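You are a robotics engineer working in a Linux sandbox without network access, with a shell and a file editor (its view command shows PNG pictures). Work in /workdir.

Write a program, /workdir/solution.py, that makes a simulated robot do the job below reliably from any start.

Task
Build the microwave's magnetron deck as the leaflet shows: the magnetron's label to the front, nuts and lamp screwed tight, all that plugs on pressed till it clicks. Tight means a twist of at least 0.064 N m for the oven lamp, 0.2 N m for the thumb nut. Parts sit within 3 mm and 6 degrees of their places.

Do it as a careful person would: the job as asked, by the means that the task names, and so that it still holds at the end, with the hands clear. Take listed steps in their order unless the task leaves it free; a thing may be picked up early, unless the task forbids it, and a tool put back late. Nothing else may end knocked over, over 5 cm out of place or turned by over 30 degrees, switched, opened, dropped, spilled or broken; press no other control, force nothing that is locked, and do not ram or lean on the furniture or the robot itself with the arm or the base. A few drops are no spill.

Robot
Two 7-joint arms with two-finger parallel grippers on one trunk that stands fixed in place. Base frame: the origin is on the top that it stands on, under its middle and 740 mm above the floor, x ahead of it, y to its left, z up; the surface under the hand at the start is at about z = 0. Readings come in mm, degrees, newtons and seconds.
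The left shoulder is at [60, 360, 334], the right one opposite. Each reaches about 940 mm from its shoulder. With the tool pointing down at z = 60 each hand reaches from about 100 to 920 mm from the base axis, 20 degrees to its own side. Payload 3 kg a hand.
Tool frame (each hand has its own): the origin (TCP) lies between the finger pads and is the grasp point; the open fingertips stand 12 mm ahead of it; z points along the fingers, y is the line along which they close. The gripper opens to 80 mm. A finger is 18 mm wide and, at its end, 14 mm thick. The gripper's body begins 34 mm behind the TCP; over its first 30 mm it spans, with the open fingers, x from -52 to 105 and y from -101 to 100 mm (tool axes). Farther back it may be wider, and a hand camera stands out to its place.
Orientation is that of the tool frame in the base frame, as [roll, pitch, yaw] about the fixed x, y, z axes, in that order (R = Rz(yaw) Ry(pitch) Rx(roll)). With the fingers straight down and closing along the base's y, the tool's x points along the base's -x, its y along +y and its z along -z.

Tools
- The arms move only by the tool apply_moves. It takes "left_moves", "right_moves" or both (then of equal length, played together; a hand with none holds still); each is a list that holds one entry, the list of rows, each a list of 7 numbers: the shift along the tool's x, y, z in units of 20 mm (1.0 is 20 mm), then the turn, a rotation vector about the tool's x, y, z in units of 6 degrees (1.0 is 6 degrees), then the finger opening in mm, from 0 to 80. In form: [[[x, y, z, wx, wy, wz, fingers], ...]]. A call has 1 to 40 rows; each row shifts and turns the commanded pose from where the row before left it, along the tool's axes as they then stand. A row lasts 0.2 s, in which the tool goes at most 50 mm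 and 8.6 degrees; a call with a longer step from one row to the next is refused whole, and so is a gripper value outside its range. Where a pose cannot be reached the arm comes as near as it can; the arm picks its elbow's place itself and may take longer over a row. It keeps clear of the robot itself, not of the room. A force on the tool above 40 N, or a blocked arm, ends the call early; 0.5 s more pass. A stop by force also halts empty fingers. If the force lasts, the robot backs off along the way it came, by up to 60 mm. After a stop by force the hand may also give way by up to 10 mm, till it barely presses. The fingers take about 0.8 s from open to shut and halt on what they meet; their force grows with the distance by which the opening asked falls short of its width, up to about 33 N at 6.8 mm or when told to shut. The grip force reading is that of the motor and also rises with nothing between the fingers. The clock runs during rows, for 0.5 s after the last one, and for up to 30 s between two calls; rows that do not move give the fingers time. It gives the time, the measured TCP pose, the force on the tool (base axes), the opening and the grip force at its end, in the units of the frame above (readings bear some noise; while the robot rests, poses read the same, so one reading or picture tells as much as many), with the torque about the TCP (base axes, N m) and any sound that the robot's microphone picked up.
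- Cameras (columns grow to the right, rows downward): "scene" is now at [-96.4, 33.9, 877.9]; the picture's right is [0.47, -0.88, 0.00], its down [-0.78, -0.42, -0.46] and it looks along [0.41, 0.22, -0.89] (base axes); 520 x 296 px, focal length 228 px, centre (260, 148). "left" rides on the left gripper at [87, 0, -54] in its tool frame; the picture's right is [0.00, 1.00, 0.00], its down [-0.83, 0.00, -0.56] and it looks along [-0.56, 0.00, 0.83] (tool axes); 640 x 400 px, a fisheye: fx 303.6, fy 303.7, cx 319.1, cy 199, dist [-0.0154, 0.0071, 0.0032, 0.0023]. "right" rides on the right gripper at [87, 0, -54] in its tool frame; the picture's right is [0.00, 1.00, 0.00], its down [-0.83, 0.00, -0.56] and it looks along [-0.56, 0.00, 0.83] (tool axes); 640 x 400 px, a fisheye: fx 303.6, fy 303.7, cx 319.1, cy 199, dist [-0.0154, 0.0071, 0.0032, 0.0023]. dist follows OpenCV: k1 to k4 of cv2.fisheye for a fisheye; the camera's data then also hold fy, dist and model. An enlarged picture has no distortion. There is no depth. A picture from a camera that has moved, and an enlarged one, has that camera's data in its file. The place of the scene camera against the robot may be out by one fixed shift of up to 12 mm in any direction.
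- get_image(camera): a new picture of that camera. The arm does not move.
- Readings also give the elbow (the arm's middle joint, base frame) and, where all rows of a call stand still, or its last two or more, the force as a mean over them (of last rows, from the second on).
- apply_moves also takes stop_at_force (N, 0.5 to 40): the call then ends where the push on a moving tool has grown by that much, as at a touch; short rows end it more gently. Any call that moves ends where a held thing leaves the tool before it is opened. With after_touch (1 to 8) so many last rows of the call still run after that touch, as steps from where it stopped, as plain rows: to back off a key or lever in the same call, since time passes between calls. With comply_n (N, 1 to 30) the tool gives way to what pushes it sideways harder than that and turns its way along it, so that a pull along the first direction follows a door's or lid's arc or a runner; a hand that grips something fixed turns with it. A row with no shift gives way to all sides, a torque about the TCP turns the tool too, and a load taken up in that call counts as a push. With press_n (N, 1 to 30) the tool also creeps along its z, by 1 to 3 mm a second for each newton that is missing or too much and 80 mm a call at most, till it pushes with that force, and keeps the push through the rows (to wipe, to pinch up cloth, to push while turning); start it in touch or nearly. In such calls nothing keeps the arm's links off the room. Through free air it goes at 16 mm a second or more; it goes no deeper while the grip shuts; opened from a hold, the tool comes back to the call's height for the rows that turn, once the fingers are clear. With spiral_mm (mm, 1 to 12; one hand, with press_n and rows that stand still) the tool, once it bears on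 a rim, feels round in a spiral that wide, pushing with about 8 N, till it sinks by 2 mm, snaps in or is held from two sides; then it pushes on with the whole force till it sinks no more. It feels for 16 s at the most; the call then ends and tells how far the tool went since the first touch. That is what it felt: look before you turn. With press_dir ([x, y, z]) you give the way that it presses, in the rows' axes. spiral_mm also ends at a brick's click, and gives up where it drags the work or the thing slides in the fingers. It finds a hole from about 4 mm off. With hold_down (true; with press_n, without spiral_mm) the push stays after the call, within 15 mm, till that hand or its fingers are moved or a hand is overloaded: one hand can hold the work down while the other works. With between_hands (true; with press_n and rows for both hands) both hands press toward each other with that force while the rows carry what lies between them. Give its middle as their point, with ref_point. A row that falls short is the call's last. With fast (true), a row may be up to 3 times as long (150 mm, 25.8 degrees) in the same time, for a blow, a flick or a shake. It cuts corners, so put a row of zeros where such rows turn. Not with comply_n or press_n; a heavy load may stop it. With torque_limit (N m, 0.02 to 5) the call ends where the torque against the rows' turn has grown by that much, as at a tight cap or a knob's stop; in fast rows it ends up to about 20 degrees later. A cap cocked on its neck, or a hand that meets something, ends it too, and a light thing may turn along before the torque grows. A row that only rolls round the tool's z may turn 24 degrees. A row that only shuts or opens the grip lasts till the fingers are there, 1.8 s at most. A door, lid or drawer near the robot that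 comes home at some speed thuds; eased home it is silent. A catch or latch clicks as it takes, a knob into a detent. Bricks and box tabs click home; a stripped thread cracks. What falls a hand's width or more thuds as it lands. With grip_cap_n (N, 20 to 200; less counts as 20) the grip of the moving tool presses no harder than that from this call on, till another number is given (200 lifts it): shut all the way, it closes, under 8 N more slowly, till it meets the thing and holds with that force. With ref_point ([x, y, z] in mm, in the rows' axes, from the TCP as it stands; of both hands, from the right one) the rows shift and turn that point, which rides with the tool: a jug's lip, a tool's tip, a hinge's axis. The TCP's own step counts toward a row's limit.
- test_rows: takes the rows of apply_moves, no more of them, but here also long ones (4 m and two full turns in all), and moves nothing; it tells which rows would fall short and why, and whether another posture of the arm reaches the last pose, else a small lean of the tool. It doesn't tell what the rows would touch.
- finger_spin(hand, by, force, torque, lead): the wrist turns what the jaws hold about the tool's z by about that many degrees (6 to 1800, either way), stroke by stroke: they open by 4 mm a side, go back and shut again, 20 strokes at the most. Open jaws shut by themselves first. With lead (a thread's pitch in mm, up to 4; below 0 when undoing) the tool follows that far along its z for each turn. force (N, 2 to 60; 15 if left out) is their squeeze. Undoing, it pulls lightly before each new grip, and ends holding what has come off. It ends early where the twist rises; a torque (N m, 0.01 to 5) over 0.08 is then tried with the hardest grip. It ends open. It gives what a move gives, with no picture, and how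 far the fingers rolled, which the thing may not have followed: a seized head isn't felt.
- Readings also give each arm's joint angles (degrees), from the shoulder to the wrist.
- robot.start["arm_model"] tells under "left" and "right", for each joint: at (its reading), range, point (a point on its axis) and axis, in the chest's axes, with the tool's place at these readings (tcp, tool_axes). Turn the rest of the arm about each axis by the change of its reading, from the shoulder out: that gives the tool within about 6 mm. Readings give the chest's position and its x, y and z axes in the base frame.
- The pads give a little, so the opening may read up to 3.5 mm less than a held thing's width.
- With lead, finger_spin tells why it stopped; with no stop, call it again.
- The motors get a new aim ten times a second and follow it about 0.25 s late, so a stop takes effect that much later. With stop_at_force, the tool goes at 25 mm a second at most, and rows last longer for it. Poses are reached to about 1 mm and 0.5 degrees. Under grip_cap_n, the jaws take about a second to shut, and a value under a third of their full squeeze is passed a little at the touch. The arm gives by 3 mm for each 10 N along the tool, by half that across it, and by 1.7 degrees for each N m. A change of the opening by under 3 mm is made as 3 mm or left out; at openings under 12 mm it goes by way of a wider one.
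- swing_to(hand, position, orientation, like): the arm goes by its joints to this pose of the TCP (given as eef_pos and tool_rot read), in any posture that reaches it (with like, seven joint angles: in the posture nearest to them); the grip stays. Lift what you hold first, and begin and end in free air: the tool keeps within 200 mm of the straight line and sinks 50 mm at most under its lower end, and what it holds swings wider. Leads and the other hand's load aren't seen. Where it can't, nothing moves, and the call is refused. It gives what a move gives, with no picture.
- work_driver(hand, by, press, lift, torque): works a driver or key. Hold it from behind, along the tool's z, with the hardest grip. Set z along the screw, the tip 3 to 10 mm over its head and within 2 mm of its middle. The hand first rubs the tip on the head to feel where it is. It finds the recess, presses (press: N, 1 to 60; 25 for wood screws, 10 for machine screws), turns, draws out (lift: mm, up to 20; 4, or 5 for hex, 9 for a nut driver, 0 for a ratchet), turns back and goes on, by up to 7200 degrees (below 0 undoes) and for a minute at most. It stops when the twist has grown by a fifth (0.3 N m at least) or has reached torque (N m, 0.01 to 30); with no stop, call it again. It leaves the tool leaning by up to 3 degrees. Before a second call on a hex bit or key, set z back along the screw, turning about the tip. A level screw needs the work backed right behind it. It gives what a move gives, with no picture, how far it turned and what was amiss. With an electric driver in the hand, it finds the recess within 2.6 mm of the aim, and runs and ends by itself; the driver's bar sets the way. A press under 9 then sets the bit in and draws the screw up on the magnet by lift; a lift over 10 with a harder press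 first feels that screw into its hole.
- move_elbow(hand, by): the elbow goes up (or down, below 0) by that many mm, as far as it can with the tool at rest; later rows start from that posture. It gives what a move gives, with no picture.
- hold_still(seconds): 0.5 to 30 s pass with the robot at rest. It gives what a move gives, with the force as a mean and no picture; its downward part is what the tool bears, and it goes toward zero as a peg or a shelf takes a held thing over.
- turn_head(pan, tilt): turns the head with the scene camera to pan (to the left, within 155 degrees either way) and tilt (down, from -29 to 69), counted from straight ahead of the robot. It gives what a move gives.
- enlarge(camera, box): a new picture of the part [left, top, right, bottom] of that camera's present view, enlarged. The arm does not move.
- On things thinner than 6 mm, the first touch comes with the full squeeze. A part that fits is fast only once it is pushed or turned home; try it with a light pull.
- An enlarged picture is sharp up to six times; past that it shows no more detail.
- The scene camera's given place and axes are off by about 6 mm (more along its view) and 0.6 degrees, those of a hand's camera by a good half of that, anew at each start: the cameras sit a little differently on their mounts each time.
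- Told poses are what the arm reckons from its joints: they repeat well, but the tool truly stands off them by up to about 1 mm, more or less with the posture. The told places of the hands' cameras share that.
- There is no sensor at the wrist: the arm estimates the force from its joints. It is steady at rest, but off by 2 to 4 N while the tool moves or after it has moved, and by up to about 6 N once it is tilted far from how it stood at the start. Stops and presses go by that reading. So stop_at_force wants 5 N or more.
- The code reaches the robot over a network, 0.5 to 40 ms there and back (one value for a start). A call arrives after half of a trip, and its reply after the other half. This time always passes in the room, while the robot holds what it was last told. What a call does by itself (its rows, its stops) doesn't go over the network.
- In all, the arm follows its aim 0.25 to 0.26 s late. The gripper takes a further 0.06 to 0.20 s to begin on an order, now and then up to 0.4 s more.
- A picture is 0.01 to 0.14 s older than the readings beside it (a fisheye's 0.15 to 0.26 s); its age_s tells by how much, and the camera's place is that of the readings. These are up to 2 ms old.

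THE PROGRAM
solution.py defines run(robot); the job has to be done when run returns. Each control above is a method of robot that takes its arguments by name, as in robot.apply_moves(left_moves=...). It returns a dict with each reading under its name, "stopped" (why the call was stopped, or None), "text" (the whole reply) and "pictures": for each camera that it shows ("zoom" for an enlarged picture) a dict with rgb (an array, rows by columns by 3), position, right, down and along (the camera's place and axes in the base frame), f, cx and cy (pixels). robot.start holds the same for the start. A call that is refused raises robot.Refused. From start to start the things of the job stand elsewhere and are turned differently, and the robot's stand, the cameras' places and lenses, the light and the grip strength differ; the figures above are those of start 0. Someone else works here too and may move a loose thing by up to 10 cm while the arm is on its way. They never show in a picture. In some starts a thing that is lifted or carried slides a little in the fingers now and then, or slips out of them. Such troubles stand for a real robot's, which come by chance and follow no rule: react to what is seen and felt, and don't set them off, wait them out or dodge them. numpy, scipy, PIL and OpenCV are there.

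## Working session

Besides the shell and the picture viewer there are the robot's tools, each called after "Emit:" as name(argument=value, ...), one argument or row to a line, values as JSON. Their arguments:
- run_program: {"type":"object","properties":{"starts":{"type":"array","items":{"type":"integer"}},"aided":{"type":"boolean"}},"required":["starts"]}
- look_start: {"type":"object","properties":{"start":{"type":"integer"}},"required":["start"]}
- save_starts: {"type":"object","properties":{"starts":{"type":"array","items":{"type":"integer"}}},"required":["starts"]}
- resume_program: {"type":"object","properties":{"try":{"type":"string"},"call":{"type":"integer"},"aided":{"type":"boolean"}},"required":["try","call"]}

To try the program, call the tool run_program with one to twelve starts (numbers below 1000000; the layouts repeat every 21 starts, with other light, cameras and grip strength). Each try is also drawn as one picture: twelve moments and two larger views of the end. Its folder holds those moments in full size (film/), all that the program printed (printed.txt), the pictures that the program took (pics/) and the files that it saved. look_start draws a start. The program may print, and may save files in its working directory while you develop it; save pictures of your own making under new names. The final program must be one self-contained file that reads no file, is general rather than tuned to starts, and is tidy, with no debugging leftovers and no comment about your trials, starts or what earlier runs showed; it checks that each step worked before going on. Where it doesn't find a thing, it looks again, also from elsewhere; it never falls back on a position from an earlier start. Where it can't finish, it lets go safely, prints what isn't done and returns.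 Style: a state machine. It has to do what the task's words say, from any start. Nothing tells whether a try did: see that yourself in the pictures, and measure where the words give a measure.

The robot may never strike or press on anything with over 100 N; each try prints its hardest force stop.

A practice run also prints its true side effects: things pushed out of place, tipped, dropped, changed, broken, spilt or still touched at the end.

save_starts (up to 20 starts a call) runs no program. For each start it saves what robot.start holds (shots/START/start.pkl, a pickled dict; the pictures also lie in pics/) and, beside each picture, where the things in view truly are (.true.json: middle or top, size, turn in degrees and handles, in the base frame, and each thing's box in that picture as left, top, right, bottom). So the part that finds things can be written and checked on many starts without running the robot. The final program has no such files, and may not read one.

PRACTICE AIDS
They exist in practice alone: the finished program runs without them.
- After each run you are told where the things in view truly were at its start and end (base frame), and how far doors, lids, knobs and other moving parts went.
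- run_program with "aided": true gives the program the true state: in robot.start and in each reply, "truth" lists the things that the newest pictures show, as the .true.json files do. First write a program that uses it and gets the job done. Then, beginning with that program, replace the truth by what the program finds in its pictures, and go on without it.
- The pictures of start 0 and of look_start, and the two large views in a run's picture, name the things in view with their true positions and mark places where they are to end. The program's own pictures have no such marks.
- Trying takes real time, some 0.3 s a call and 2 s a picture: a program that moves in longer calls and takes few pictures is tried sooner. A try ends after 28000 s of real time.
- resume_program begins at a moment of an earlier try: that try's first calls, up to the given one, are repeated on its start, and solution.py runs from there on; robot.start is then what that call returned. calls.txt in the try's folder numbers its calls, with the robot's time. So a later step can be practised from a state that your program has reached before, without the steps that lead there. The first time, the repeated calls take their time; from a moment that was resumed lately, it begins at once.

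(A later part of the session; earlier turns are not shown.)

View /tmp/m.png

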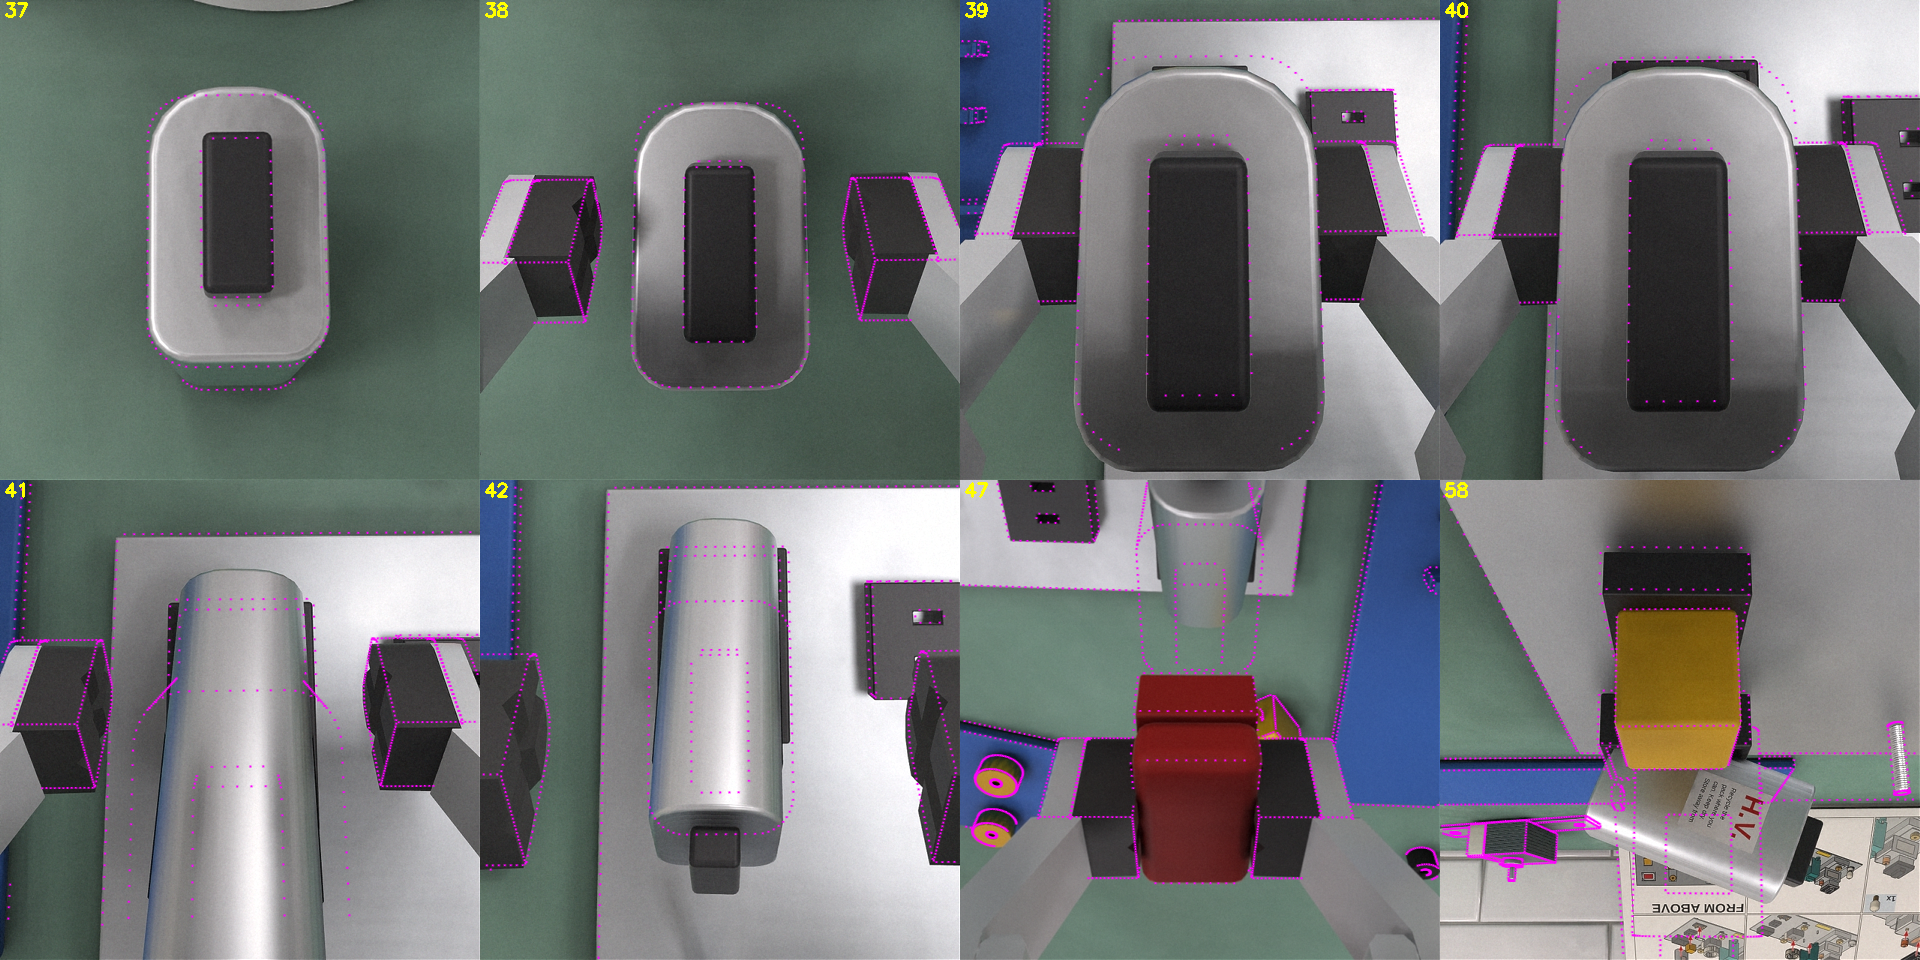

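```bash
cd /workdir/dev; cat src/a_geom.py src/b_shapes.py
```

```text
import itertools
from dataclasses import dataclass, field
from functools import cache, cached_property, lru_cache, reduce

import cv2
import numpy as np
from scipy.sparse.csgraph import dijkstra
from scipy.spatial import ConvexHull
from scipy.spatial.transform import Rotation

# ---------------------------------------------------------------------------
# Rigid motions (4 x 4 matrices; mm and degrees)
# ---------------------------------------------------------------------------

X, Y, Z = np.eye(3)


def unit(v):
    v = np.asarray(v, float)
    return v / np.maximum(np.linalg.norm(v, axis=-1, keepdims=True), 1e-12)


def frame(position=(0, 0, 0), axes=None):
    pose = np.eye(4)
    pose[:3, 3] = position
    if axes is not None:
        pose[:3, :3] = axes
    return pose


def shift(x=0.0, y=0.0, z=0.0):
    return frame((x, y, z))


def turn(axis, degrees=1.0):
    return frame(axes=cv2.Rodrigues(np.radians(np.asarray(axis, float) * degrees))[0])


def inv(pose):
    return frame(-pose[:3, 3] @ pose[:3, :3], pose[:3, :3].T)


def move(pose, points):
    return np.asarray(points, float) @ pose[:3, :3].T + pose[:3, 3]


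def rotvec(pose):
    return Rotation.from_matrix(pose[:3, :3]).as_rotvec(degrees=True)


def angle(a, b):
    return float(np.degrees(np.arccos(np.clip(np.dot(unit(a), unit(b)), -1, 1))))


def gap(a, b):
    """Distance and angle between two poses."""
    cosine = (np.sum(a[:3, :3] * b[:3, :3]) - 1) / 2
    return float(np.linalg.norm(a[:3, 3] - b[:3, 3])), float(np.degrees(np.arccos(np.clip(cosine, -1, 1))))


def blend(a, b, share):
    return frame(a[:3, 3] + (b[:3, 3] - a[:3, 3]) * share, a[:3, :3]) @ turn(rotvec(inv(a) @ b), share)


def align(a, b):
    """The smallest turn that takes direction a to direction b."""
    axis = np.cross(a, b)
    if np.linalg.norm(axis) < 1e-9:
        axis = np.cross(a, X if abs(unit(a)[0]) < 0.9 else Y)
    return turn(unit(axis), angle(a, b))


# ---------------------------------------------------------------------------
# Shapes: every thing is a set of convex solids
# ---------------------------------------------------------------------------

class Solid:
    """The hull of `points`, grown by `rounding`. `weight` says how far its edges count in a picture."""

    def __init__(self, points, colour=None, rounding=0.0, weight=1.0, coarse=None):
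        self.points = np.asarray(points, float)
        self.colour, self.rounding, self.weight = colour, rounding, weight
        self.corners = self.points if coarse is None else coarse
        planes = ConvexHull(self.corners).equations
        self.planes = planes[np.unique(planes.round(4), axis=0, return_index=True)[1]] - [0, 0, 0, rounding]
        self.centre = (self.points.min(0) + self.points.max(0)) / 2
        self.radius = np.linalg.norm(self.points - self.centre, axis=1).max() + 2 * rounding

    def distance(self, points):
        return (points @ self.planes[:, :3].T + self.planes[:, 3]).max(-1)

    def blocks(self, eye, points, slack):
        """Which sight lines from `eye` to `points` cut more than `slack` into this solid."""
        normals = self.planes[:, :3]
        start = normals @ eye + self.planes[:, 3] + slack
        rate = (points - eye) @ normals.T
        cut = -start / np.where(np.abs(rate) < 1e-9, 1e-9, rate)
        entry = np.where(rate <= -1e-9, cut, 0).max(1)
        return entry < np.minimum(np.where(rate > -1e-9, cut, 1).min(1), 1)


def span(size):
    return (-size / 2, size / 2) if np.isscalar(size) else size


def box(x, y, z, colour=None, rounding=0.0, weight=1.0, at=(0, 0)):
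    """Each side is a centred length or a (from, to) pair."""
    sides = [(span(s)[0] + rounding, span(s)[1] - rounding) for s in (x, y, z)]
    return Solid(np.array(list(itertools.product(*sides))) + [*at, 0], colour, rounding, weight)


def lathe(profile, colour=None, at=(0, 0), weight=1.0, stretch=(0, 0), scale=(1, 1), pose=np.eye(4)):
    """A convex profile of (radius, z) turned about z; `stretch` pulls the quarters apart into a rounded oblong."""
    def points(count):
        around = (np.arange(count) + 0.5) * 2 * np.pi / count
        ring = np.column_stack([np.cos(around), np.sin(around)])
        grow = 1 / np.cos(np.pi / count) ** 0.7
        return move(pose, np.vstack([np.column_stack([ring * r * grow * scale + np.sign(ring) * stretch + at,
                                                      np.full(count, z)]) for r, z in profile]))
    return Solid(points(40), colour, 0.0, weight, points(12))


def cylinder(radius, z, colour=None, **more):
    return lathe([(radius, span(z)[0]), (radius, span(z)[1])], colour, **more)


def hole(radius, z, facing=1, colour=None, **more):
    """The rim of a hole, or a round mark, in the face at height z."""
    return cylinder(radius, (z - 0.8 * facing, z + 0.03 * facing), colour, **more)


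def patch(x, y, z, facing=1, colour=None, **more):
    """The rim of an oblong opening, or a label, in the face at height z."""
    return box(x, y, (z - 0.8 * facing, z + 0.03 * facing), colour, **more)


def hull_edges(points):
    """The edges of the points' hull: both ends, and the normals of the two faces that meet there."""
    hull = ConvexHull(points)
    normals = hull.equations[:, :3]
    return [(*points[np.delete(corners, k)], normals[face], normals[other])
            for face, (corners, others) in enumerate(zip(hull.simplices, hull.neighbors))
            for k, other in enumerate(others) if other > face and normals[face] @ normals[other] < 0.99999]


class Shape:
    """Solids with sample points along their edges and over their faces. `blocks` are rough boxes around them."""

    def __init__(self, solids, spacing=1.5, blocks=None):
        self.solids = solids
        corners = np.vstack([s.corners + sign * s.rounding for s in solids for sign in (-1, 1)])
        self.low, self.high = corners.min(0), corners.max(0)
        self.centre = (self.low + self.high) / 2
        self.radius = np.linalg.norm(corners - self.centre, axis=1).max()
        self.corners = corners[ConvexHull(corners).vertices]
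        self.centres = np.array([s.centre for s in solids])
        self.radii = np.array([s.radius for s in solids])
        self.spacing = spacing
        self.blocks = blocks or [(frame(self.centre), self.high - self.centre)]

    def distance(self, points, within=np.inf):
        """Signed distance of the points from the shape (a lower bound), cut off at `within`."""
        result = np.full(len(points), float(within))
        for solid in self.solids:
            near = ((points - solid.centre) ** 2).sum(1) < (solid.radius + within) ** 2
            if near.any():
                result[near] = np.minimum(result[near], solid.distance(points[near]))
        return result

    def lowest(self, pose):
        return min(move(pose, solid.points)[:, 2].min() - solid.rounding for solid in self.solids)

    def hides(self, eye, points, slack=0.25, owner=None):
        """Which of the points can't be seen from `eye` for this shape."""
        hidden = np.zeros(len(points), bool)
        rays = unit(points - eye)
        offsets = self.centres - eye
        near = (offsets ** 2).sum(1) - np.maximum(rays @ offsets.T, 0) ** 2 < (self.radii - min(slack, 0)) ** 2
        for index in np.flatnonzero(near.any(0)):
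            test = near[:, index] & ~hidden
            if owner is not None:
                test &= owner != index
            if test.any():
                hidden[test] = self.solids[index].blocks(eye, points[test], slack)
        return hidden

    @cached_property
    def edges(self):
        """Samples along the edges: place, direction, the two faces' normals, rounding, weight, crease, solid."""
        rows = []
        for index, solid in enumerate(self.solids):
            if not solid.weight:
                continue
            for a, b, first, second in hull_edges(solid.points):
                length = np.linalg.norm(b - a)
                count = max(1, round(length / self.spacing))
                weight = solid.weight * min(1.0, length / self.spacing)
                crease = (first @ second < 0.5) / (1 + 3 * solid.rounding)
                rest = [*((b - a) / length), *first, *second, solid.rounding, weight, crease, index]
                rows += [[*(a + (b - a) * (k + 0.5) / count), *rest] for k in range(count)]
        return np.array(rows)

    @cached_property
    def wires(self):
        """Points along the edges of the coarse solids, for clearances."""
        return np.vstack([np.linspace(a, b, 2 + int(np.linalg.norm(b - a) / max(3.0, self.spacing)))
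                          + unit(first + second) * solid.rounding
                          for solid in self.solids for a, b, first, second in hull_edges(solid.corners)])

    @cached_property
    def outline(self):
        """A few points spread over the shape's edges."""
        picked = [self.wires[np.argmax(np.linalg.norm(self.wires - self.centre, axis=1))]]
        apart = np.full(len(self.wires), np.inf)
        while apart.max() > max(10.0, self.radius / 4):
            apart = np.minimum(apart, np.linalg.norm(self.wires - picked[-1], axis=1))
            picked.append(self.wires[np.argmax(apart)])
        return np.array(picked)

    @cached_property
    def faces(self):
        """Points on the outer surface: positions, normals, and the index of the solid of each."""
        random = np.random.default_rng(0)
        cell = (1.6 * self.spacing) ** 2
        rows = []
        for index, solid in enumerate(self.solids):
            hull = ConvexHull(solid.points)
            triangles = solid.points[hull.simplices]
            areas = np.linalg.norm(np.cross(*(triangles[:, 1:] - triangles[:, :1]).swapaxes(0, 1)), axis=1) / 2
            picked = np.searchsorted(np.cumsum(areas), np.arange(0.5, areas.sum() / cell) * cell)
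            normals = hull.equations[picked, :3]
            points = np.einsum('nk,nkj->nj', random.dirichlet([1, 1, 1], len(picked)), triangles[picked])
            rows.append(np.column_stack([points + normals * solid.rounding, normals, np.full(len(picked), index)]))
        rows = np.vstack(rows)
        probes = rows[:, :3] + rows[:, 3:6] * 0.01
        buried = np.any([(s.distance(probes) < 0) & (rows[:, 6] != i) for i, s in enumerate(self.solids)], axis=0)
        rows = random.permutation(rows[~buried])
        return rows[:, :3], rows[:, 3:6], rows[:, 6].astype(int)

    def contour(self, eye):
        """Edge samples in sight from `eye`: points, tangents and weights."""
        edges = self.edges
        sight = eye - edges[:, :3]
        first, second = (edges[:, 6:9] * sight).sum(1) > 0, (edges[:, 9:12] * sight).sum(1) > 0
        rows = np.flatnonzero((first != second) | (first & (edges[:, 14] > 0)))
        edges, sight, outline = edges[rows], sight[rows], (first != second)[rows]
        outward = unit(edges[:, 6:9] + edges[:, 9:12])
        side = np.cross(edges[:, 3:6], unit(sight))
        side_on = np.linalg.norm(side, axis=1)
        side = unit(side) * np.sign((side * outward).sum(1))[:, None]
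        points = edges[:, :3] + np.where(outline[:, None], side, outward) * edges[:, 12:13]
        weights = edges[:, 13] * np.where(outline, 1.0, 0.7 * edges[:, 14]) * side_on
        keep = (side_on > 0.15) & ~self.hides(eye, points, owner=edges[:, 15])
        return points[keep], edges[keep, 3:6], weights[keep]


# ---------------------------------------------------------------------------
# The things of the job
# ---------------------------------------------------------------------------

BOTH = (-1, 1)
ROUND = 24


@dataclass(eq=False)
class Kind:
    """What is known of one kind of thing, in its own frame (z up as it is fitted).

    key: the colour by which it is spotted.  key_area: the smallest patch of that colour worth a look, in square mm.
    fold: how many equal turns about `axis` leave it the same.  flips: it may also go in upside down.
    downs: the directions that may point at the table when it lies loose.
    grips: (middle between the pads, closing axis, width, cost) of each way to hold it.
    flat: it stands level on the table, and other things may lie on it.
    """
    name: str
    shape: Shape
    key: str = None
    key_area: float = 0.0
    fold: int = 1
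    flips: bool = False
    downs: tuple = (-Z,)
    grips: tuple = ()
    axis: np.ndarray = field(default_factory=lambda: Z)
    flat: bool = False

    def __post_init__(self):
        turns = [turn(self.axis, 360 * k / self.fold) for k in range(self.fold)]
        if self.flips:
            turns += [spin @ frame(self.shape.centre) @ turn(Y, 180) @ frame(-self.shape.centre) for spin in turns]
        self.turns = np.array(turns)
        self.slack = (8, (10, 10, 12)) if self.grips else ((20, 20, 0.1), (0.05, 0.05, 6))

    def resting(self, down):
        """Its pose on a level surface through the origin, with its middle over the origin."""
        pose = align(down, -Z)
        middle = move(pose, self.shape.centre)
        return shift(-middle[0], -middle[1], -self.shape.lowest(pose)) @ pose

    def stands(self, down):
        """Whether it can be set down with this side below and will stay so."""
        corners = move(self.resting(down), self.shape.corners)
        feet = corners[corners[:, 2] < 1.5, :2]
        if self.fold == ROUND and abs(unit(down) @ self.axis) < 0.5:
            return np.ptp(feet, axis=0).max() > 11
        return min(-feet.min(0).max(), feet.max(0).min()) > 0.09 * corners[:, 2].max()

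    def period(self, down):
        """The turn about the vertical after which it rests the same."""
        return 360 / sum(angle(spin[:3, :3] @ down, down) < 1 for spin in self.turns)

    def nearest(self, pose, to):
        """Of the poses in which it looks the same as in `pose`, the one turned least from `to`."""
        alike = pose @ self.turns
        pose = alike[np.argmax((alike[:, :3, :3] * to[:3, :3]).sum((1, 2)))]
        if self.fold == ROUND:
            pose = pose @ turn(self.axis, rotvec(inv(pose) @ to) @ self.axis)
        return pose

    def misfit(self, a, b):
        """How far its middle, and by how many degrees it, differs between two poses."""
        centre = frame(self.shape.centre)
        return gap(self.nearest(a, b) @ centre, b @ centre)

    def same(self, a, b, mm, degrees):
        distance, turned = self.misfit(a, b)
        return distance < mm and turned < degrees


def deck_solids():
    solids = [box(429.5, 199.5, (9, 12), 'metal', 0.8), box(420, 190, (0, 9), weight=0),
              box(79.4, 181, (12, 36), 'metal', 0.8, at=(-110, 0)),
              cylinder(12.5, (36, 39.2), 'metal', at=(-110, 0)), hole(10, 39.2, 1, 'dark', at=(-110, 0)),
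              cylinder(16, (12, 16), 'white', at=(-190, -50)), cylinder(12.9, (16, 32.1), 'white', at=(-190, -50)),
              hole(8.25, 32.1, 1, 'dark', at=(-190, -50)), patch(69.8, 21.7, 12, 1, 'brass', at=(-18.2, -83.2)),
              box(57.7, 39.6, (12, 33.8), 'black', 0.3, at=(165, 60)), patch(52.2, 34, 33.8, at=(165, 60)),
              box(35.9, 35.9, (12, 23.9), 'black', 0.3, at=(165, -5)),
              box(49.7, 25.7, (12, 15.9), 'black', 0.3, at=(165, -66))]
    for side in BOTH:
        solids += [cylinder(8.1, (36, 40.5), 'metal', at=(-110, 75 * side)),
                   cylinder(3, (40.5, 58.6), 'metal', at=(-110, 75 * side)),
                   cylinder(3, (12, 27), 'metal', at=(-18, 45 * side)),
                   cylinder(3, (12, 44), 'metal', at=(65, 68 * side)),
                   patch(4, 9.2, 23.9, at=(165 + 7 * side, -5))]
        solids += [box(5.8, y, (15.9, 25.3), 'brass', at=(165 + 14.5 * side, -66)) for y in ((-8.3, -5.6), (5.6, 8.3))]
    return solids


def magnetron_solids():
    solids = [box(47.7, 179.6, (0, 3), 'metal'), box(85.6, 73.6, (3, 55), 'metal'),
              box(49.7, 58, (55, 85.2), 'metal', 1.5, at=(-16, 0)), patch(41.9, 49.9, 85.3, 1, 'black', at=(-16, 0)),
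              lathe([(4, 55), (4, 60), (3.2, 61)], 'brass', at=(30, 0)), cylinder(8, (-20, 0), weight=0)]
    for side in BOTH:
        solids += [hole(4, 3, at=(0, 75 * side)),
                   hole(1, 85.4, 1, 'orange', at=(-16 + 10 * side, 0), scale=(6.8, 19))]
    return solids


def motor_solids():
    solids = [box(31.7, 163.6, (0, 3.8), 'metal', 0.3), box(53.6, (-29.9, 12), (3.8, 33.5), 'iron'),
              cylinder(8.55, (33.5, 39.8), 'metal'), lathe([(3, 39.8), (3, 52.8), (2, 53.8)], 'metal'),
              box(37.8, (12, 29.3), (4.7, 32.4), 'orange', 4, weight=0.5)]
    for side in BOTH:
        solids += [hole(4, 3.8, at=(0, 68 * side)), box(8, (12, 29.9), (4, 33.8), 'white', 0.8, at=(23 * side, 0))]
    return solids


def duct_solids():
    solids = [box(43.7, 67.7, (83.3, 85.9), 'teal', 0.3), box(32, 15.9, (85.9, 100), 'teal', 1.8)]
    for side in BOTH:
        solids += [box(43.7, 2.6, (0, 83.3), 'teal', 0.3, at=(0, 32.55 * side)),
                   cylinder(8.55, (0, 7.9), 'teal', at=(0, 45 * side)), hole(3.5, 7.9, at=(0, 45 * side))]
    return solids


DECK = Kind('deck', Shape(deck_solids(), 3), 'brass', 600, flat=True)
GROMMET = Kind('grommet', Shape([cylinder(9.48, (0, 12), 'black'), hole(3.5, 12, weight=0.5),
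                                 hole(3.5, 0, -1, weight=0.5)], 1),
               'black', 90, ROUND, True, (-Z, X), [((0, 0, 6), Y, 19, 0)])
GASKET = Kind('gasket', Shape([cylinder(20.85, (0, 4), 'brass'), hole(13.8, 4), hole(13.8, 0, -1)]),
              'brass', 150, ROUND, True, (-Z,), [((0, 0, 2), Y, 41.5, 0)])
MAGNETRON = Kind('magnetron', Shape(magnetron_solids(), 3), 'orange', 100, 1, False,
                 (-Z, (0, 0.25, -1), (0, -0.25, -1), X, -X), [((-16, 0, 71), X, 50, 0), ((-4, 0, 45), Y, 74, 2), ((-8, 0, 71), Y, 58, 1)])
MOTOR = Kind('motor', Shape(motor_solids(), 2.5), 'orange', 100, 1, False, (-Z, X, -X), [((0, -2, 22), X, 54, 0)])
NUT = Kind('nut', Shape([lathe([(12.85, 5), (12.85, 14), (12.5, 15)], 'brass'), cylinder(8.6, (0, 5), 'brass'),
                         hole(3.3, 15), hole(3.3, 0, -1)], 1),
           'brass', 120, ROUND, False, (-Z, Z, X), [((0, 0, 10), Y, 25.5, 0)])
LID = Kind('lid', Shape([box(55.8, 63.8, (0, 10.9), 'black', 0.6), box(16.2, 39.7, (10.9, 22.9), 'black', 1.8),
                         patch(50, 58, 0, -1)], 2),
           'black', 900, 2, False, (-Z, Z), [((0, 0, 17.5), X, 16, 0), ((0, 0, 17.5), Y, 40, 0.5), ((0, 0, 6), X, 56, 2)])
CUTOUT = Kind('cutout', Shape([cylinder(9.5, (0, 7.1), 'metal'), cylinder(9.5, (7.1, 22), 'orange'),
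                               cylinder(2.8, (22, 25), 'black'), hole(5.3, 0, -1)], 1),
              'orange', 60, ROUND, False, (X, -Z), [((0, 0, 14), Y, 19, 0)])
DUCT = Kind('duct', Shape(duct_solids(), 2.5), 'teal', 700, 2, False, (-Z, X),
            [((0, 0, 93), Y, 16, 0), ((0, 0, 93), X, 32, 0.5), ((0, 0, 72), Y, 68, 3)])
WHEEL = Kind('wheel', Shape([cylinder(28, (0, 2), 'white'), cylinder(28, (26, 28), 'white'), hole(22.4, 28),
                             cylinder(27, (2, 26), 'white', weight=0.3)], 2),
             'white', 300, ROUND, False, (-Z, Z, X), [((0, 0, 20), Y, 55, 0)])
CAPACITOR = Kind('capacitor', Shape([cylinder(8, (0, 79.4), 'mirror', stretch=(16.4, 7.7)),
                                     cylinder(7.2, (79.3, 79.5), 'white', stretch=(16.4, 7.7), weight=0),
                                     box(27.8, 11.9, (79.4, 89.4), 'black', 1.2),
                                     *[box(24, 0.8, (35, 64), 'white', at=(0, 15.4 * side)) for side in BOTH]], 2),
                 'black', 90, 2, False, (-Z, Y, X), [((0, 0, z), axis, width, cost + abs(z - 66) / 12) for z in (66, 42, 18)
                                                                  for axis, width, cost in ((Y, 31.5, 0), (X, 49, 0.5))])
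RELAY = Kind('relay', Shape([box(29.8, 27.6, (0, 31.9), 'brass', 1.2),
                             *[box(1.2, 5.8, (-8, 0), 'brass', weight=2, at=(7 * side, 0)) for side in BOTH]]),
             'brass', 300, 2, False, (Y, X, Z), [((0, 0, 19), X, 30, 0), ((0, 0, 19), Y, 28, 0)])
FUSE = Kind('fuse', Shape([cylinder(5, z, colour, pose=turn(Y, 90)) for z, colour in
                           (((-18.65, -10.5), 'metal'), ((-10.5, 10.5), 'white'), ((10.5, 18.65), 'metal'))], 1),
            'white', 80, ROUND, True, (-Z,), [((0, 0, 0), Y, 10, 0)], X)
BOOT = Kind('boot', Shape([box(35.9, 20, (0, 9), 'red', 0.3), box(35.8, 19.8, (7, 18.7), 'red', 2),
                           patch(30, 14, 0, -1)]),
            'red', 150, 2, False, (-Z, Y, Z, X), [((0, 0, 11), Y, 20, 0), ((0, 0, 11), X, 36, 0.5)])
LAMP = Kind('lamp', Shape([lathe([(4, 0), (6.6, 3.3), (6.6, 18)], 'brass'),
                           lathe([(6.9, 18), (12.4, 26), (12.4, 43.5), (11, 47), (4, 54)], 'white')]),
            'white', 150, ROUND, False, (X, (1, 0, -0.24), -Z), [((0, 0, 37), Y, 25, 0)])

TRAYS = (
    Kind('lamp tray', Shape([box(269, 69.2, (0, 8), 'blue', 1), cylinder(11.8, (8, 22), 'blue', at=(-100, 0)),
                             cylinder(11.8, (8, 21.5), 'blue', at=(100, 0))], 3), 'blue', 1500, flat=True),
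    Kind('fuse tray', Shape([box(280.5, 69.2, (0, 8), 'blue', 1),
                             *[box(4, 28, (8, 18), 'blue', 0.5, at=(-110 + 12 * side, 0)) for side in BOTH],
                             *[box(6, 17.6, (8, 20.8), 'blue', 0.5, at=(-45 + 14.6 * side, 0)) for side in BOTH]], 3),
         'blue', 1500, flat=True),
    Kind('nut tray', Shape([box(180, 100, (0, 8), 'blue', 1),
                            *[cylinder(2, (8, 13.5), 'blue', at=(x, 28 * side), weight=0)
                              for x in (-60, 0, 60) for side in BOTH]], 3), 'blue', 1500, 2, flat=True),
    Kind('magnetron stand', Shape([box(76, 116, (0, 8), 'blue', 1), box(70, 84, (8, 32.5), 'blue', weight=0)], 3),
         'blue', 200, 2, flat=True))
LONG_TRAYS, NUT_TRAY, STAND = TRAYS[:2], TRAYS[2], TRAYS[3]
LEAFLET = Kind('leaflet', Shape(
    [Solid([(x, y, z) for x in (-210, 210) for y, z in ((0, 0), (0, 4), (150, 264), (152, 262))], 'white'),
     box(416, (6, 200), (0, 4), weight=0)], 6,
    [(turn(X, -30) @ shift(0, 90, 150), np.array([212, 94, 156]))]), 'white', 20000)
WALL = Kind('wall', Shape([box(3000, (0, 200), (0, 1500))], 200))
MAST = Kind('mast', Shape(
    [cylinder(47, (0, 55)), cylinder(34, (55, 90)), box((-115, 77), 56, (84, 105)),
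     Solid([(x - 0.17 * z, y, z) for x in (-8, 32) for y in (-18, 18) for z in (105, 800)]),
     *[lathe([(76, 0), (76, 20), (58, 140)], at=(25, 360 * side), stretch=(42, 8)) for side in BOTH]], 6,
    [(shift(0, 0, 42), np.array([47, 47, 42])), (shift(-19, 0, 95), np.array([96, 28, 11])),
     (turn(Y, -9.6) @ shift(12, 0, 460), np.array([22, 20, 355])), (shift(-130, 0, 880), np.array([110, 100, 90]))]))
UNKNOWN = Kind('what is not yet seen', Shape([box((100, 900), 2400, (0, 130))], 200))


@dataclass(eq=False)
class Thing:
    kind: Kind
    pose: np.ndarray

    @property
    def middle(self):
        return move(self.pose, self.kind.shape.centre)
```

```bash
cd /workdir/dev; cat src/c_fit.py src/c_search.py
```

```text
# ---------------------------------------------------------------------------
# Pictures, and fitting shapes to their edges
# ---------------------------------------------------------------------------

def in_sight(eye, points, things, balls=np.zeros((0, 4))):
    """Which of the points can be seen from the eye past the things and balls."""
    rays, lengths = unit(points - eye), np.linalg.norm(points - eye, axis=1)[:, None]

    def near(centres, radii):
        offsets = centres - eye
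        along = rays @ offsets.T
        nearest = np.clip(along, 0, lengths)
        return (offsets ** 2).sum(1) + nearest * (nearest - 2 * along) < radii ** 2

    seen = ~near(balls[:, :3], balls[:, 3]).any(1)
    if things:
        close = near(np.array([t.middle for t in things]), np.array([t.kind.shape.radius for t in things]))
        for thing, test in zip(things, close.T):
            test = test & seen
            if test.any():
                back = inv(thing.pose)
                seen[test] = ~thing.kind.shape.hides(move(back, eye), move(back, points[test]), slack=-0.3)
    return seen


@lru_cache(maxsize=24)
def smoothed(view, level):
    image = view.rgb.astype(np.float32)
    if level:
        image = cv2.resize(image, None, fx=0.5 ** level, fy=0.5 ** level, interpolation=cv2.INTER_AREA)
    return cv2.GaussianBlur(image, (0, 0), 0.7 if level else 0.9)


class View:
    """An enlarged (pinhole) picture. `pose` is the camera's; `cover` and `balls` are what of the robot blocks it."""

    def __init__(self, picture, hand):
        self.hand = hand
        axes = np.column_stack([picture['right'], picture['down'], picture['along']])
        self.told = frame(picture['position'], Rotation.from_matrix(axes).as_matrix())
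        self.rgb = np.ascontiguousarray(picture['rgb'])
        self.f = float(picture['f'])
        self.middle = np.array([picture['cx'], picture['cy']], float) - 0.5
        self.size = np.array(self.rgb.shape[1::-1])
        self.cover, self.balls = [], np.zeros((0, 4))
        self.slop = 0.6

    @property
    def pose(self):
        return self.told @ self.hand.correction

    def pixels(self, points):
        """Points in the camera's frame to pixels."""
        return points[..., :2] / np.maximum(points[..., 2:], 1.0) * self.f + self.middle

    def project(self, points):
        return self.pixels(move(inv(self.pose), points))

    def inside(self, pixels, border=2):
        return ((pixels > border) & (pixels < self.size - 1 - border)).all(-1)

    def cast(self, pixels, height):
        """Where the rays of these pixels meet the level plane at `height`."""
        flat = (np.asarray(pixels, float) - self.middle) / self.f
        rays = np.concatenate([flat, np.ones(flat.shape[:-1] + (1,))], -1) @ self.pose[:3, :3].T
        return self.pose[:3, 3] + rays * ((height - self.pose[2, 3]) / np.minimum(rays[..., 2], -1e-3))[..., None]

    def clear(self, points, others=(), own=None):
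        """Which points in the base frame lie in the picture with nothing in front of them but `own`."""
        seen = self.inside(self.project(points))
        if seen.any():
            things = [thing for thing in (*self.cover, *others) if thing is not own]
            seen[seen] = in_sight(self.pose[:3, 3], points[seen], things, self.balls)
        return seen

    def edge_offsets(self, pixels, normals, reach):
        """Up to three colour edges along each normal: their offsets in pixels, and their strengths."""
        level = int(np.clip(np.ceil(np.log2(reach / 9)), 0, 3))
        zoom = 2 ** level
        steps = np.arange(-np.ceil(reach / zoom) - 2, np.ceil(reach / zoom) + 3)
        line = (pixels[:, None] + 0.5) / zoom - 0.5 + steps[:, None] * normals[:, None]
        along = normals[:, None, ::-1] * [1.5, -1.5]
        profile = sum(cv2.remap(smoothed(self, level), (line + k * along).astype(np.float32), None, cv2.INTER_LINEAR,
                                borderMode=cv2.BORDER_REPLICATE) for k in (-1, 0, 1)) / 3
        slope = np.linalg.norm(profile[:, 2:] - profile[:, :-2], axis=2) / 2
        before, here, after = slope[:, :-2], slope[:, 1:-1], slope[:, 2:]
        strength = np.where((here >= before) & (here > after) & (here > 2.0), here, 0)
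        place = steps[2:-2] + (before - after) / np.minimum(2 * (before - 2 * here + after), -1e-6)
        best = np.argsort(-strength, axis=1)[:, :3]
        strength = np.take_along_axis(strength, best, 1)
        return np.where(strength > 0, np.take_along_axis(place, best, 1) * zoom, 0), strength


class Play:
    """An unknown small motion: none, give or take so many mm along and degrees about each axis."""

    def __init__(self, mm, degrees):
        self.spread = np.r_[np.broadcast_to(mm, 3), np.broadcast_to(degrees, 3)].astype(float)
        self.pose = np.eye(4)

    def offset(self):
        return np.r_[self.pose[:3, 3], np.degrees(cv2.Rodrigues(self.pose[:3, :3])[0][:, 0])]

    def change(self, step):
        self.pose = frame(self.pose[:3, 3] + step[:3], turn(step[3:])[:3, :3] @ self.pose[:3, :3])


def product(path):
    return reduce(np.matmul, [getattr(link, 'pose', link) for link in path])


class Sighting:
    """One shape in one picture. `path` is the poses and plays that lead from the camera to the shape."""

    def __init__(self, view, shape, path, others=(), own=None):
        self.view, self.shape, self.path, self.others, self.own = view, shape, path, others, own

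    def search(self, reach):
        """Samples the shape's visible edges, and finds the picture's edges within `reach` mm of them."""
        view, relative = self.view, product(self.path)
        points, tangents, weights = self.shape.contour(inv(relative)[:3, 3])
        local = move(relative, points)
        seen = view.clear(move(view.pose, local), self.others, self.own)
        self.share = weights[seen].sum() / max(weights.sum(), 1e-9)
        self.points, self.weights = points[seen], weights[seen]
        self.pixels = view.pixels(local[seen])
        ahead = view.pixels(move(relative, self.points + 0.1 * tangents[seen]))
        self.normals = unit(ahead - self.pixels)[:, ::-1] * [1, -1]
        self.reach = max(2.5, reach * view.f / max(move(relative, self.shape.centre)[2], 50))
        self.offsets = self.strength = np.zeros((0, 3))
        if seen.any():
            self.offsets, self.strength = view.edge_offsets(self.pixels, self.normals, self.reach)

    def equations(self):
        """Misses in pixels, their weights, and how they change with each play."""
        relative, levers = np.eye(4), {}
        for link in self.path:
            if isinstance(link, Play):
                levers[link] = relative @ frame(link.pose[:3, 3])
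            relative = relative @ getattr(link, 'pose', link)
        points = move(relative, self.points)
        misses = self.offsets - ((self.view.pixels(points) - self.pixels) * self.normals).sum(1)[:, None]
        merit = np.sqrt(self.strength) / (1 + (misses / (0.35 * self.reach)) ** 2)
        rows, best = np.arange(len(points)), merit.argmax(1)
        misses, strength = misses[rows, best], self.strength[rows, best]
        self.agree = np.maximum(0, 1 - (misses / self.reach) ** 2) ** 2 / (1 + (misses / (0.3 * self.reach)) ** 2)
        self.agree *= strength / (strength + 4)
        pull = np.column_stack([self.normals, -(self.normals * points[:, :2]).sum(1) / points[:, 2]])
        pull *= self.view.f / points[:, 2:]
        changes = {play: np.hstack([pull @ lever[:3, :3], np.radians(np.cross(points - lever[:3, 3], pull)) @ lever[:3, :3]])
                   for play, lever in levers.items()}
        return misses, self.agree * self.weights, changes


def adjust(sightings, reaches):
    """Sets the plays so that the shapes lie on the pictures' edges; returns the share of their edges that do."""
    plays = list({link: None for sighting in sightings for link in sighting.path if isinstance(link, Play)})
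    columns = {play: np.arange(6) + 6 * index for index, play in enumerate(plays)}
    stiffness = np.concatenate([play.spread for play in plays]) ** -2
    for reach in reaches:
        for sighting in sightings:
            sighting.search(reach)
        for _ in range(4):
            matrix, vector = np.diag(stiffness), -stiffness * np.concatenate([play.offset() for play in plays])
            for sighting in sightings:
                misses, weights, changes = sighting.equations()
                used = np.concatenate([columns[play] for play in changes])
                change = np.hstack(list(changes.values()))
                weights = weights / (0.5 * sighting.reach) ** 2
                matrix[np.ix_(used, used)] += change.T @ (change * weights[:, None])
                vector[used] += change.T @ (misses * weights)
            for play, step in zip(plays, np.linalg.solve(matrix, vector).reshape(-1, 6)):
                play.change(step)
    return agreement(sightings)


def agreement(sightings):
    return float(sum(s.agree @ s.weights for s in sightings) / max(sum(s.weights.sum() for s in sightings), 1e-9))


def loosened(thing, mm, degrees):
    """The path to a thing that may be off by so much along and about the base's axes."""
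    return [frame(thing.middle), Play(mm, degrees), frame(-thing.middle) @ thing.pose]


def camera_path(view):
    return [Play(view.slop, min(view.slop / 8, 0.1)), inv(view.pose)]


def refine(thing, views, others, reaches, mm=(6, 6, 3), degrees=(8, 8, 15)):
    """The thing laid on its edges in the views, and its sightings."""
    path = loosened(thing, mm, degrees)
    sightings = [Sighting(view, thing.kind.shape, camera_path(view) + path, others, thing) for view in views]
    adjust(sightings, reaches)
    return Thing(thing.kind, product(path)), sightings


def calibrate(views, deck, others, reaches):
    """Finds how the cameras truly sit on their hands, from the deck and the fingers; returns the deck."""
    mounts = {view.hand: Play(4, 0.5) for view in views}
    path = loosened(deck, (8, 8, 0.2), (0.05, 0.05, 3))
    sightings = []
    for view in views:
        mount, fingers = mounts[view.hand], view.cover[0]
        sightings += [Sighting(view, deck.kind.shape, [mount, Play(0.25, 0.03), inv(view.pose)] + path, others),
                      Sighting(view, fingers.kind.shape, [mount, inv(view.pose) @ fingers.pose], own=fingers)]
    agreed = adjust(sightings, reaches)
    for hand, mount in mounts.items():
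        hand.correction = hand.correction @ inv(mount.pose)
    return Thing(deck.kind, product(path)), agreed


# ---------------------------------------------------------------------------
# Finding things by colour and shape
# ---------------------------------------------------------------------------

COLOURS = ('black', 'iron', 'metal', 'white', 'brass', 'orange', 'red', 'teal', 'blue', 'mat')
ALIKE = {'black': ('black', 'iron'), 'white': ('white', 'metal')}
DIRECTIONS = [Z] + [move(turn(Z, azimuth + 15 * (row % 2)) @ turn(Y, slant), Z)
                    for row, slant in enumerate((16, 30, 44, 58)) for azimuth in range(0, 360, 60 if row == 0 else 30)]


def ramp(values, zero, one):
    return np.clip((values - zero) / (one - zero), 0, 1)


def mat_colour(rgb):
    """The colour of the green mat in a picture, or None if little of it shows."""
    pixels = rgb[::6, ::6].reshape(-1, 3) + 4.0
    red, blue = np.log(pixels[:, [0, 2]] / pixels[:, 1:2]).T
    green = (-0.5 < red) & (red < -0.1) & (-0.4 < blue) & (blue < -0.02) & (pixels[:, 1] > 60)
    return np.median(pixels[green], axis=0) if green.mean() > 0.15 else None


@lru_cache(maxsize=20)
def colour_maps(view):
    """For each colour, how well each pixel shows it (0 to 255), judged against the mat."""
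    logs = np.log((cv2.GaussianBlur(view.rgb, (0, 0), 0.8) + np.float32(4)) / view.hand.mat.astype(np.float32))
    red, blue, light = logs[..., 0] - logs[..., 1], logs[..., 2] - logs[..., 1], logs.max(-1)
    grey = ramp(red, 0.06, 0.14) * ramp(red, 0.42, 0.32) * ramp(blue, -0.15, -0.05) * ramp(blue, 0.32, 0.22)
    plain = ramp(red, -0.3, -0.15) * ramp(red, 0.5, 0.35) * ramp(blue, -0.35, -0.2) * ramp(blue, 0.42, 0.28)
    maps = (np.maximum(grey * ramp(light, -0.15, -0.45), plain * ramp(light, -0.9, -1.3)),
            grey * ramp(light, -1.1, -0.7), grey * ramp(light, -0.6, -0.2), grey * ramp(light, -0.35, 0.1),
            ramp(blue, -0.15, -0.35) * ramp(red, 0.72, 0.6), ramp(red, 0.5, 0.65) * ramp(blue, -0.15, -0.3),
            ramp(red, 0.7, 0.95) * ramp(blue, -0.35, -0.2), ramp(red, -0.15, -0.3) * ramp(blue, 0.33, 0.22),
            ramp(blue, 0.28, 0.42), ramp(np.hypot(red, blue), 0.14, 0.07))
    return (np.array(maps) * 255).astype(np.uint8)


def fill(mask, view, points):
    local = move(inv(view.pose), points)
    if local[:, 2].max() > 10:
        pixels = np.clip(view.pixels(local[local[:, 2] > 10]), -5000, 5000)
        cv2.fillConvexPoly(mask, cv2.convexHull(pixels.round().astype(np.int32)), 1)


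@lru_cache(maxsize=20)
def robot_mask(view):
    mask = np.zeros(view.rgb.shape[:2], np.uint8)
    for thing in view.cover:
        for solid in thing.kind.shape.solids:
            fill(mask, view, move(thing.pose, solid.corners))
    for *centre, radius in view.balls:
        fill(mask, view, centre + radius * np.vstack([DIRECTIONS[-24:], -np.array(DIRECTIONS[-24:]), X, -X, Y, -Y])
             @ align(unit(centre - view.pose[:3, 3]), Z)[:3, :3] * 1.12)
    return mask


def taken(view, known, key):
    """The pixels that can't show a new thing of the key colour: the robot, and what is known to be there."""
    mask = robot_mask(view).copy()
    for thing in known:
        for solid in thing.kind.shape.solids:
            if not thing.kind.flat or solid.colour not in ('metal', 'blue', None) or solid.colour in ALIKE.get(key, (key,)):
                fill(mask, view, move(thing.pose, solid.corners + np.sign(solid.corners - solid.centre) * solid.rounding))
    return cv2.dilate(mask, np.ones((3, 3), np.uint8))


@cache
def template(kind, rest):
    """Points of a resting thing as seen from above, and a ring around it: their places and colours, each point's
    share in its colour, and each colour's share in the whole."""
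    shape, pose = kind.shape, kind.resting(kind.downs[rest])
    points, normals, solids = (part[:2500] for part in shape.faces)
    shown = np.zeros(len(points))
    for direction in np.array(DIRECTIONS[:19:2]) @ pose[:3, :3]:
        shown += np.maximum(normals @ direction, 0) * ~shape.hides(direction * 2000, points, slack=0.02, owner=solids)
    named = np.array([solid.colour or '' for solid in shape.solids])[solids]
    rows = []
    named[(named == 'mirror') & (normals @ pose[2, :3] > 0.7)] = 'metal'
    for index, colour in enumerate(COLOURS):
        own = np.flatnonzero((named == colour) & (shown > 0.5))
        if len(own):
            area = shown[own].sum()
            own = own[:36]
            rows.append(np.column_stack([move(pose, points[own]), np.full(len(own), index),
                                         shown[own] / shown[own].sum() * area ** 0.5]))
    main = max(rows, key=lambda group: group[:, 4].sum())[0, 3]
    rows = np.vstack(rows)
    rows[:, 4] *= 0.75 / rows[:, 4].sum()
    corners = move(pose, shape.corners)
    height = corners[:, 2].max()
    hull = corners[ConvexHull(corners[:, :2]).vertices, :2]
    hull = np.vstack([hull, hull[:1]])
    way = np.r_[0, np.cumsum(np.linalg.norm(np.diff(hull, axis=0), axis=1))]
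    ring = np.column_stack([np.interp(np.linspace(0, way[-1], 24, endpoint=False), way, side) for side in hull.T])
    outward = unit(np.roll(ring, -1, 0) - np.roll(ring, 1, 0))[:, ::-1] * [1, -1]
    ring = np.column_stack([ring + outward * (4 + 0.15 * min(height, 60)), np.tile([min(height, 60) / 2, ~int(main), 0.25 / 24], (24, 1))])
    rows = np.vstack([rows, ring])
    groups = rows[:, 4:] * (rows[:, 3:4] == np.unique(rows[:, 3]))
    return rows[:, :3], rows[:, 3].astype(int), (groups / groups.sum(0)).astype(np.float32), groups.sum(0)


class Evidence:
    """What one picture has to say about a thing of one kind, leaving out what is known already."""

    def __init__(self, view, kind, known):
        self.view, self.kind = view, kind
        self.maps = colour_maps(view)
        self.free = 1 - taken(view, known, kind.key)
        self.free[[0, -1]] = self.free[:, [0, -1]] = 0
        self.lens = np.column_stack([view.f * X, view.f * Y, [*view.middle + 0.5, 1]]) @ inv(view.pose)[:3]

    def seeds(self):
        """Middles of the patches of the kind's key colour that are of a likely size."""
        patches = ((self.maps[COLOURS.index(self.kind.key)] > 128) & self.free).astype(np.uint8)
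        _, _, sizes, middles = cv2.connectedComponentsWithStats(cv2.morphologyEx(patches, cv2.MORPH_OPEN, np.ones((2, 2))))
        places = self.view.cast(middles[1:], self.kind.shape.centre[2])
        areas = sizes[1:, cv2.CC_STAT_AREA] * (np.linalg.norm(places - self.view.pose[:3, 3], axis=1) / self.view.f) ** 2
        return middles[1:][areas > self.kind.key_area]

    def share(self, places):
        """The share of the places that are in sight, weighted by how large they show."""
        distance = np.linalg.norm(places.mean(0) - self.view.pose[:3, 3])
        return self.read(np.zeros((1, 3)), places, np.zeros(1, int))[1].mean() * self.view.f / distance

    def read(self, points, places, colours):
        """How well the points, shifted to each of the places, show their colours; and whether they are in sight."""
        column, row, depth = ((points @ self.lens[k, :3]).astype(np.float32)[..., None, :]
                              + (places @ self.lens[k, :3] + self.lens[k, 3]).astype(np.float32)[:, None] for k in range(3))
        width, height = self.view.size.tolist()
        depth = np.maximum(depth, 1)
        flat = (row / depth).clip(0, height - 1).astype(np.int32) * width + (column / depth).clip(0, width - 1).astype(np.int32)
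        match = self.maps.take(flat + np.maximum(colours, ~colours).astype(np.int32) * self.free.size)
        free = self.free.take(flat)
        return ((match ^ ((colours < 0) * 255).astype(np.uint8)) * free).astype(np.float32) / 255, free.astype(np.float32)

    def scores(self, rest, yaws, places):
        """Summed match, and summed weight in sight, of the resting thing for each yaw at each place."""
        points, colours, weights, _ = template(self.kind, rest)
        match, free = self.read(points @ about_z(np.radians(yaws)).swapaxes(1, 2), places, colours)
        return match @ weights, free @ weights


def pooled(evidence, rest, yaws, places):
    match, weight = np.sum([e.scores(rest, yaws, places) for e in evidence], axis=0)
    shares = template(evidence[0].kind, rest)[3] + 0.15
    return np.exp(np.log(0.05 + 0.95 * match / (weight + 0.15)) @ shares / shares.sum())


def grid(count, step):
    steps = np.arange(-count, count + 1) * step
    return np.array(list(itertools.product(steps, steps, [0.0])))


def guesses(kind, evidence, allowed, yaws=None):
    """Resting poses that fit the colours: (score, thing), best first."""
    radius, found, tried = kind.shape.radius, [], []
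    for first in evidence:
        eye = first.view.pose[:3, 3]
        for seed, rest in itertools.product(first.seeds(), range(len(kind.downs))):
            points, colours, weights, _ = template(kind, rest)
            mark = (weights.sum(1) * (colours == COLOURS.index(kind.key))) @ points
            spot = first.view.cast(seed, mark[2] + 4)
            if not allowed(spot) or any(r == rest and np.linalg.norm(spot - p) < radius / 5 for r, p in tried):
                continue
            tried.append((rest, spot))
            turns = np.arange(0, kind.period(kind.downs[rest]), 12.0) if yaws is None else yaws
            places = spot - Z * (mark[2] + 4) + grid(6, (radius / 2 + np.linalg.norm(mark[:2])) / 6)
            places[:, 2] = 0 if kind.flat else 4
            seeing = [first] + sorted((e for e in evidence if e is not first), key=lambda e: -e.share(places))[:3]
            seeing = [e for e in seeing if e is first or e.share(places)]
            table = pooled(seeing if kind.flat else [first], rest, turns, places)
            best = table.max(1)
            peaks = np.flatnonzero((best >= np.roll(best, 1)) & (best >= np.roll(best, -1)) & (best > max(0.4, 0.85 * best.max())))
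            for peak in peaks[np.argsort(-best[peaks])][:4]:
                place, yaw = places[table[peak].argmax()], turns[peak]
                if not kind.flat:
                    ray = (place + Z * mark[2] - eye) / (place[2] + mark[2] - eye[2])
                    trials = place + np.arange(-4, 37, 4)[:, None] * ray
                    place = trials[(pooled(seeing, rest, [yaw], trials)[0] - trials[:, 2] / 2000).argmax()]
                for step in (radius / 14, radius / 40):
                    near, trials = yaw + np.arange(-1, 2) * 70 * step / radius, place + grid(2, step)
                    fine = pooled(seeing, rest, near, trials)
                    row, column = np.unravel_index(fine.argmax(), fine.shape)
                    yaw, place = near[row], trials[column]
                found.append((fine.max() - 0.02 * rest, Thing(kind, frame(place) @ turn(Z, yaw) @ kind.resting(kind.downs[rest]))))
    return sorted(found, key=lambda entry: -entry[0])


def colour_fit(thing, evidence):
    """How well the thing's visible faces show their colours."""
    shape = thing.kind.shape
    points, normals, solids = (part[:500] for part in shape.faces)
    colours = np.array([COLOURS.index(s.colour) if s.colour in COLOURS else -1 for s in shape.solids])[solids]
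    groups = colours[:, None] == np.unique(colours[colours >= 0])
    total = weight = 0.0
    for each in evidence:
        eye = move(inv(thing.pose), each.view.pose[:3, 3])
        facing = np.maximum((unit(eye - points) * normals).sum(1), 0) * ~shape.hides(eye, points, 0.02, solids)
        match, free = each.read(move(thing.pose, points), np.zeros((1, 3)), np.maximum(colours, 0))
        total, weight = total + (facing * match[0]) @ groups, weight + (facing * free[0]) @ groups
    return float(np.exp(np.average(np.log(0.03 + total / (weight + 1e-6)), weights=weight ** 0.5 + 1e-9)))


def best_views(thing, views, others, count=3):
    points = move(thing.pose, thing.kind.shape.outline)
    worth = [view.clear(points, others, thing).mean() * view.f / np.linalg.norm(thing.middle - view.pose[:3, 3]) for view in views]
    return [views[k] for k in np.argsort(worth)[::-1][:count] if worth[k] > 0.2 * max(worth)]


def overlap(a, b):
    points = move(inv(a.pose) @ b.pose, b.kind.shape.faces[0][:200])
    return (a.kind.shape.distance(points, 5) < 1).mean() > 0.15


def narrowing(first, last):
    return np.geomspace(first, last, 2 + int(np.log(first / last) / 0.36))


def detect(kind, views, known, allowed, count=1, yaws=None, finest=1.5, hints=()):
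    """Up to `count` things of this kind that the views show, besides the known things: (quality, thing) each.

    `hints` are things to try first."""
    evidence = [Evidence(view, kind, known) for view in views]
    fitted, starts, tries = [], [], 2 + 4 * len(kind.downs)
    ranked = guesses(kind, evidence, allowed, yaws)
    for score, guess in [(1, hint) for hint in hints] + ranked:
        if len(starts) >= tries * count or ranked and score < 0.75 * ranked[0][0]:
            break
        near = [other for other in starts if np.linalg.norm(other.middle - guess.middle) < kind.shape.radius]
        seeing = best_views(guess, views, known)
        if not seeing or len(near) > 0.8 * tries or any(kind.same(guess.pose, other.pose, kind.shape.radius / 4, 11) for other in near):
            continue
        starts.append(guess)
        thing, sightings = refine(guess, seeing, known, narrowing(2.5 + kind.shape.radius / 10, finest), *kind.slack)
        quality = agreement(sightings) * colour_fit(thing, [e for e in evidence if e.view in seeing]) ** 0.5
        fitted.append(((quality - 0.15) * np.mean([s.weights.sum() for s in sightings]) ** 0.6, quality, thing))
    chosen = []
    for _, quality, thing in sorted(fitted, key=lambda entry: -entry[0]):
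        rivals = [other for other in known + [t for _, t in chosen] if other.kind.flat == kind.flat]
        if len(chosen) < count and quality > 0.24 and not any(overlap(other, thing) for other in rivals):
            chosen.append((quality, thing))
    return chosen


def find_leaflet(views, known, deck):
    """The leaflet stands behind the deck and faces the robot."""
    places = deck.middle * [1, 1, 0] + [320, 0, 0] + grid(14, 10)
    place = places[pooled([Evidence(view, LEAFLET, known) for view in views], 0, [-90], places)[0].argmax()]
    fits = []
    for sideways in range(-150, 151, 30):
        guess = Thing(LEAFLET, shift(place[0], deck.middle[1] + sideways) @ turn(Z, -90) @ LEAFLET.resting(-Z))
        leaflet, sightings = refine(guess, best_views(guess, views, known), known, narrowing(25, 4), *LEAFLET.slack)
        fits.append((agreement(sightings), leaflet))
    return max(fits, key=lambda entry: entry[0])
```

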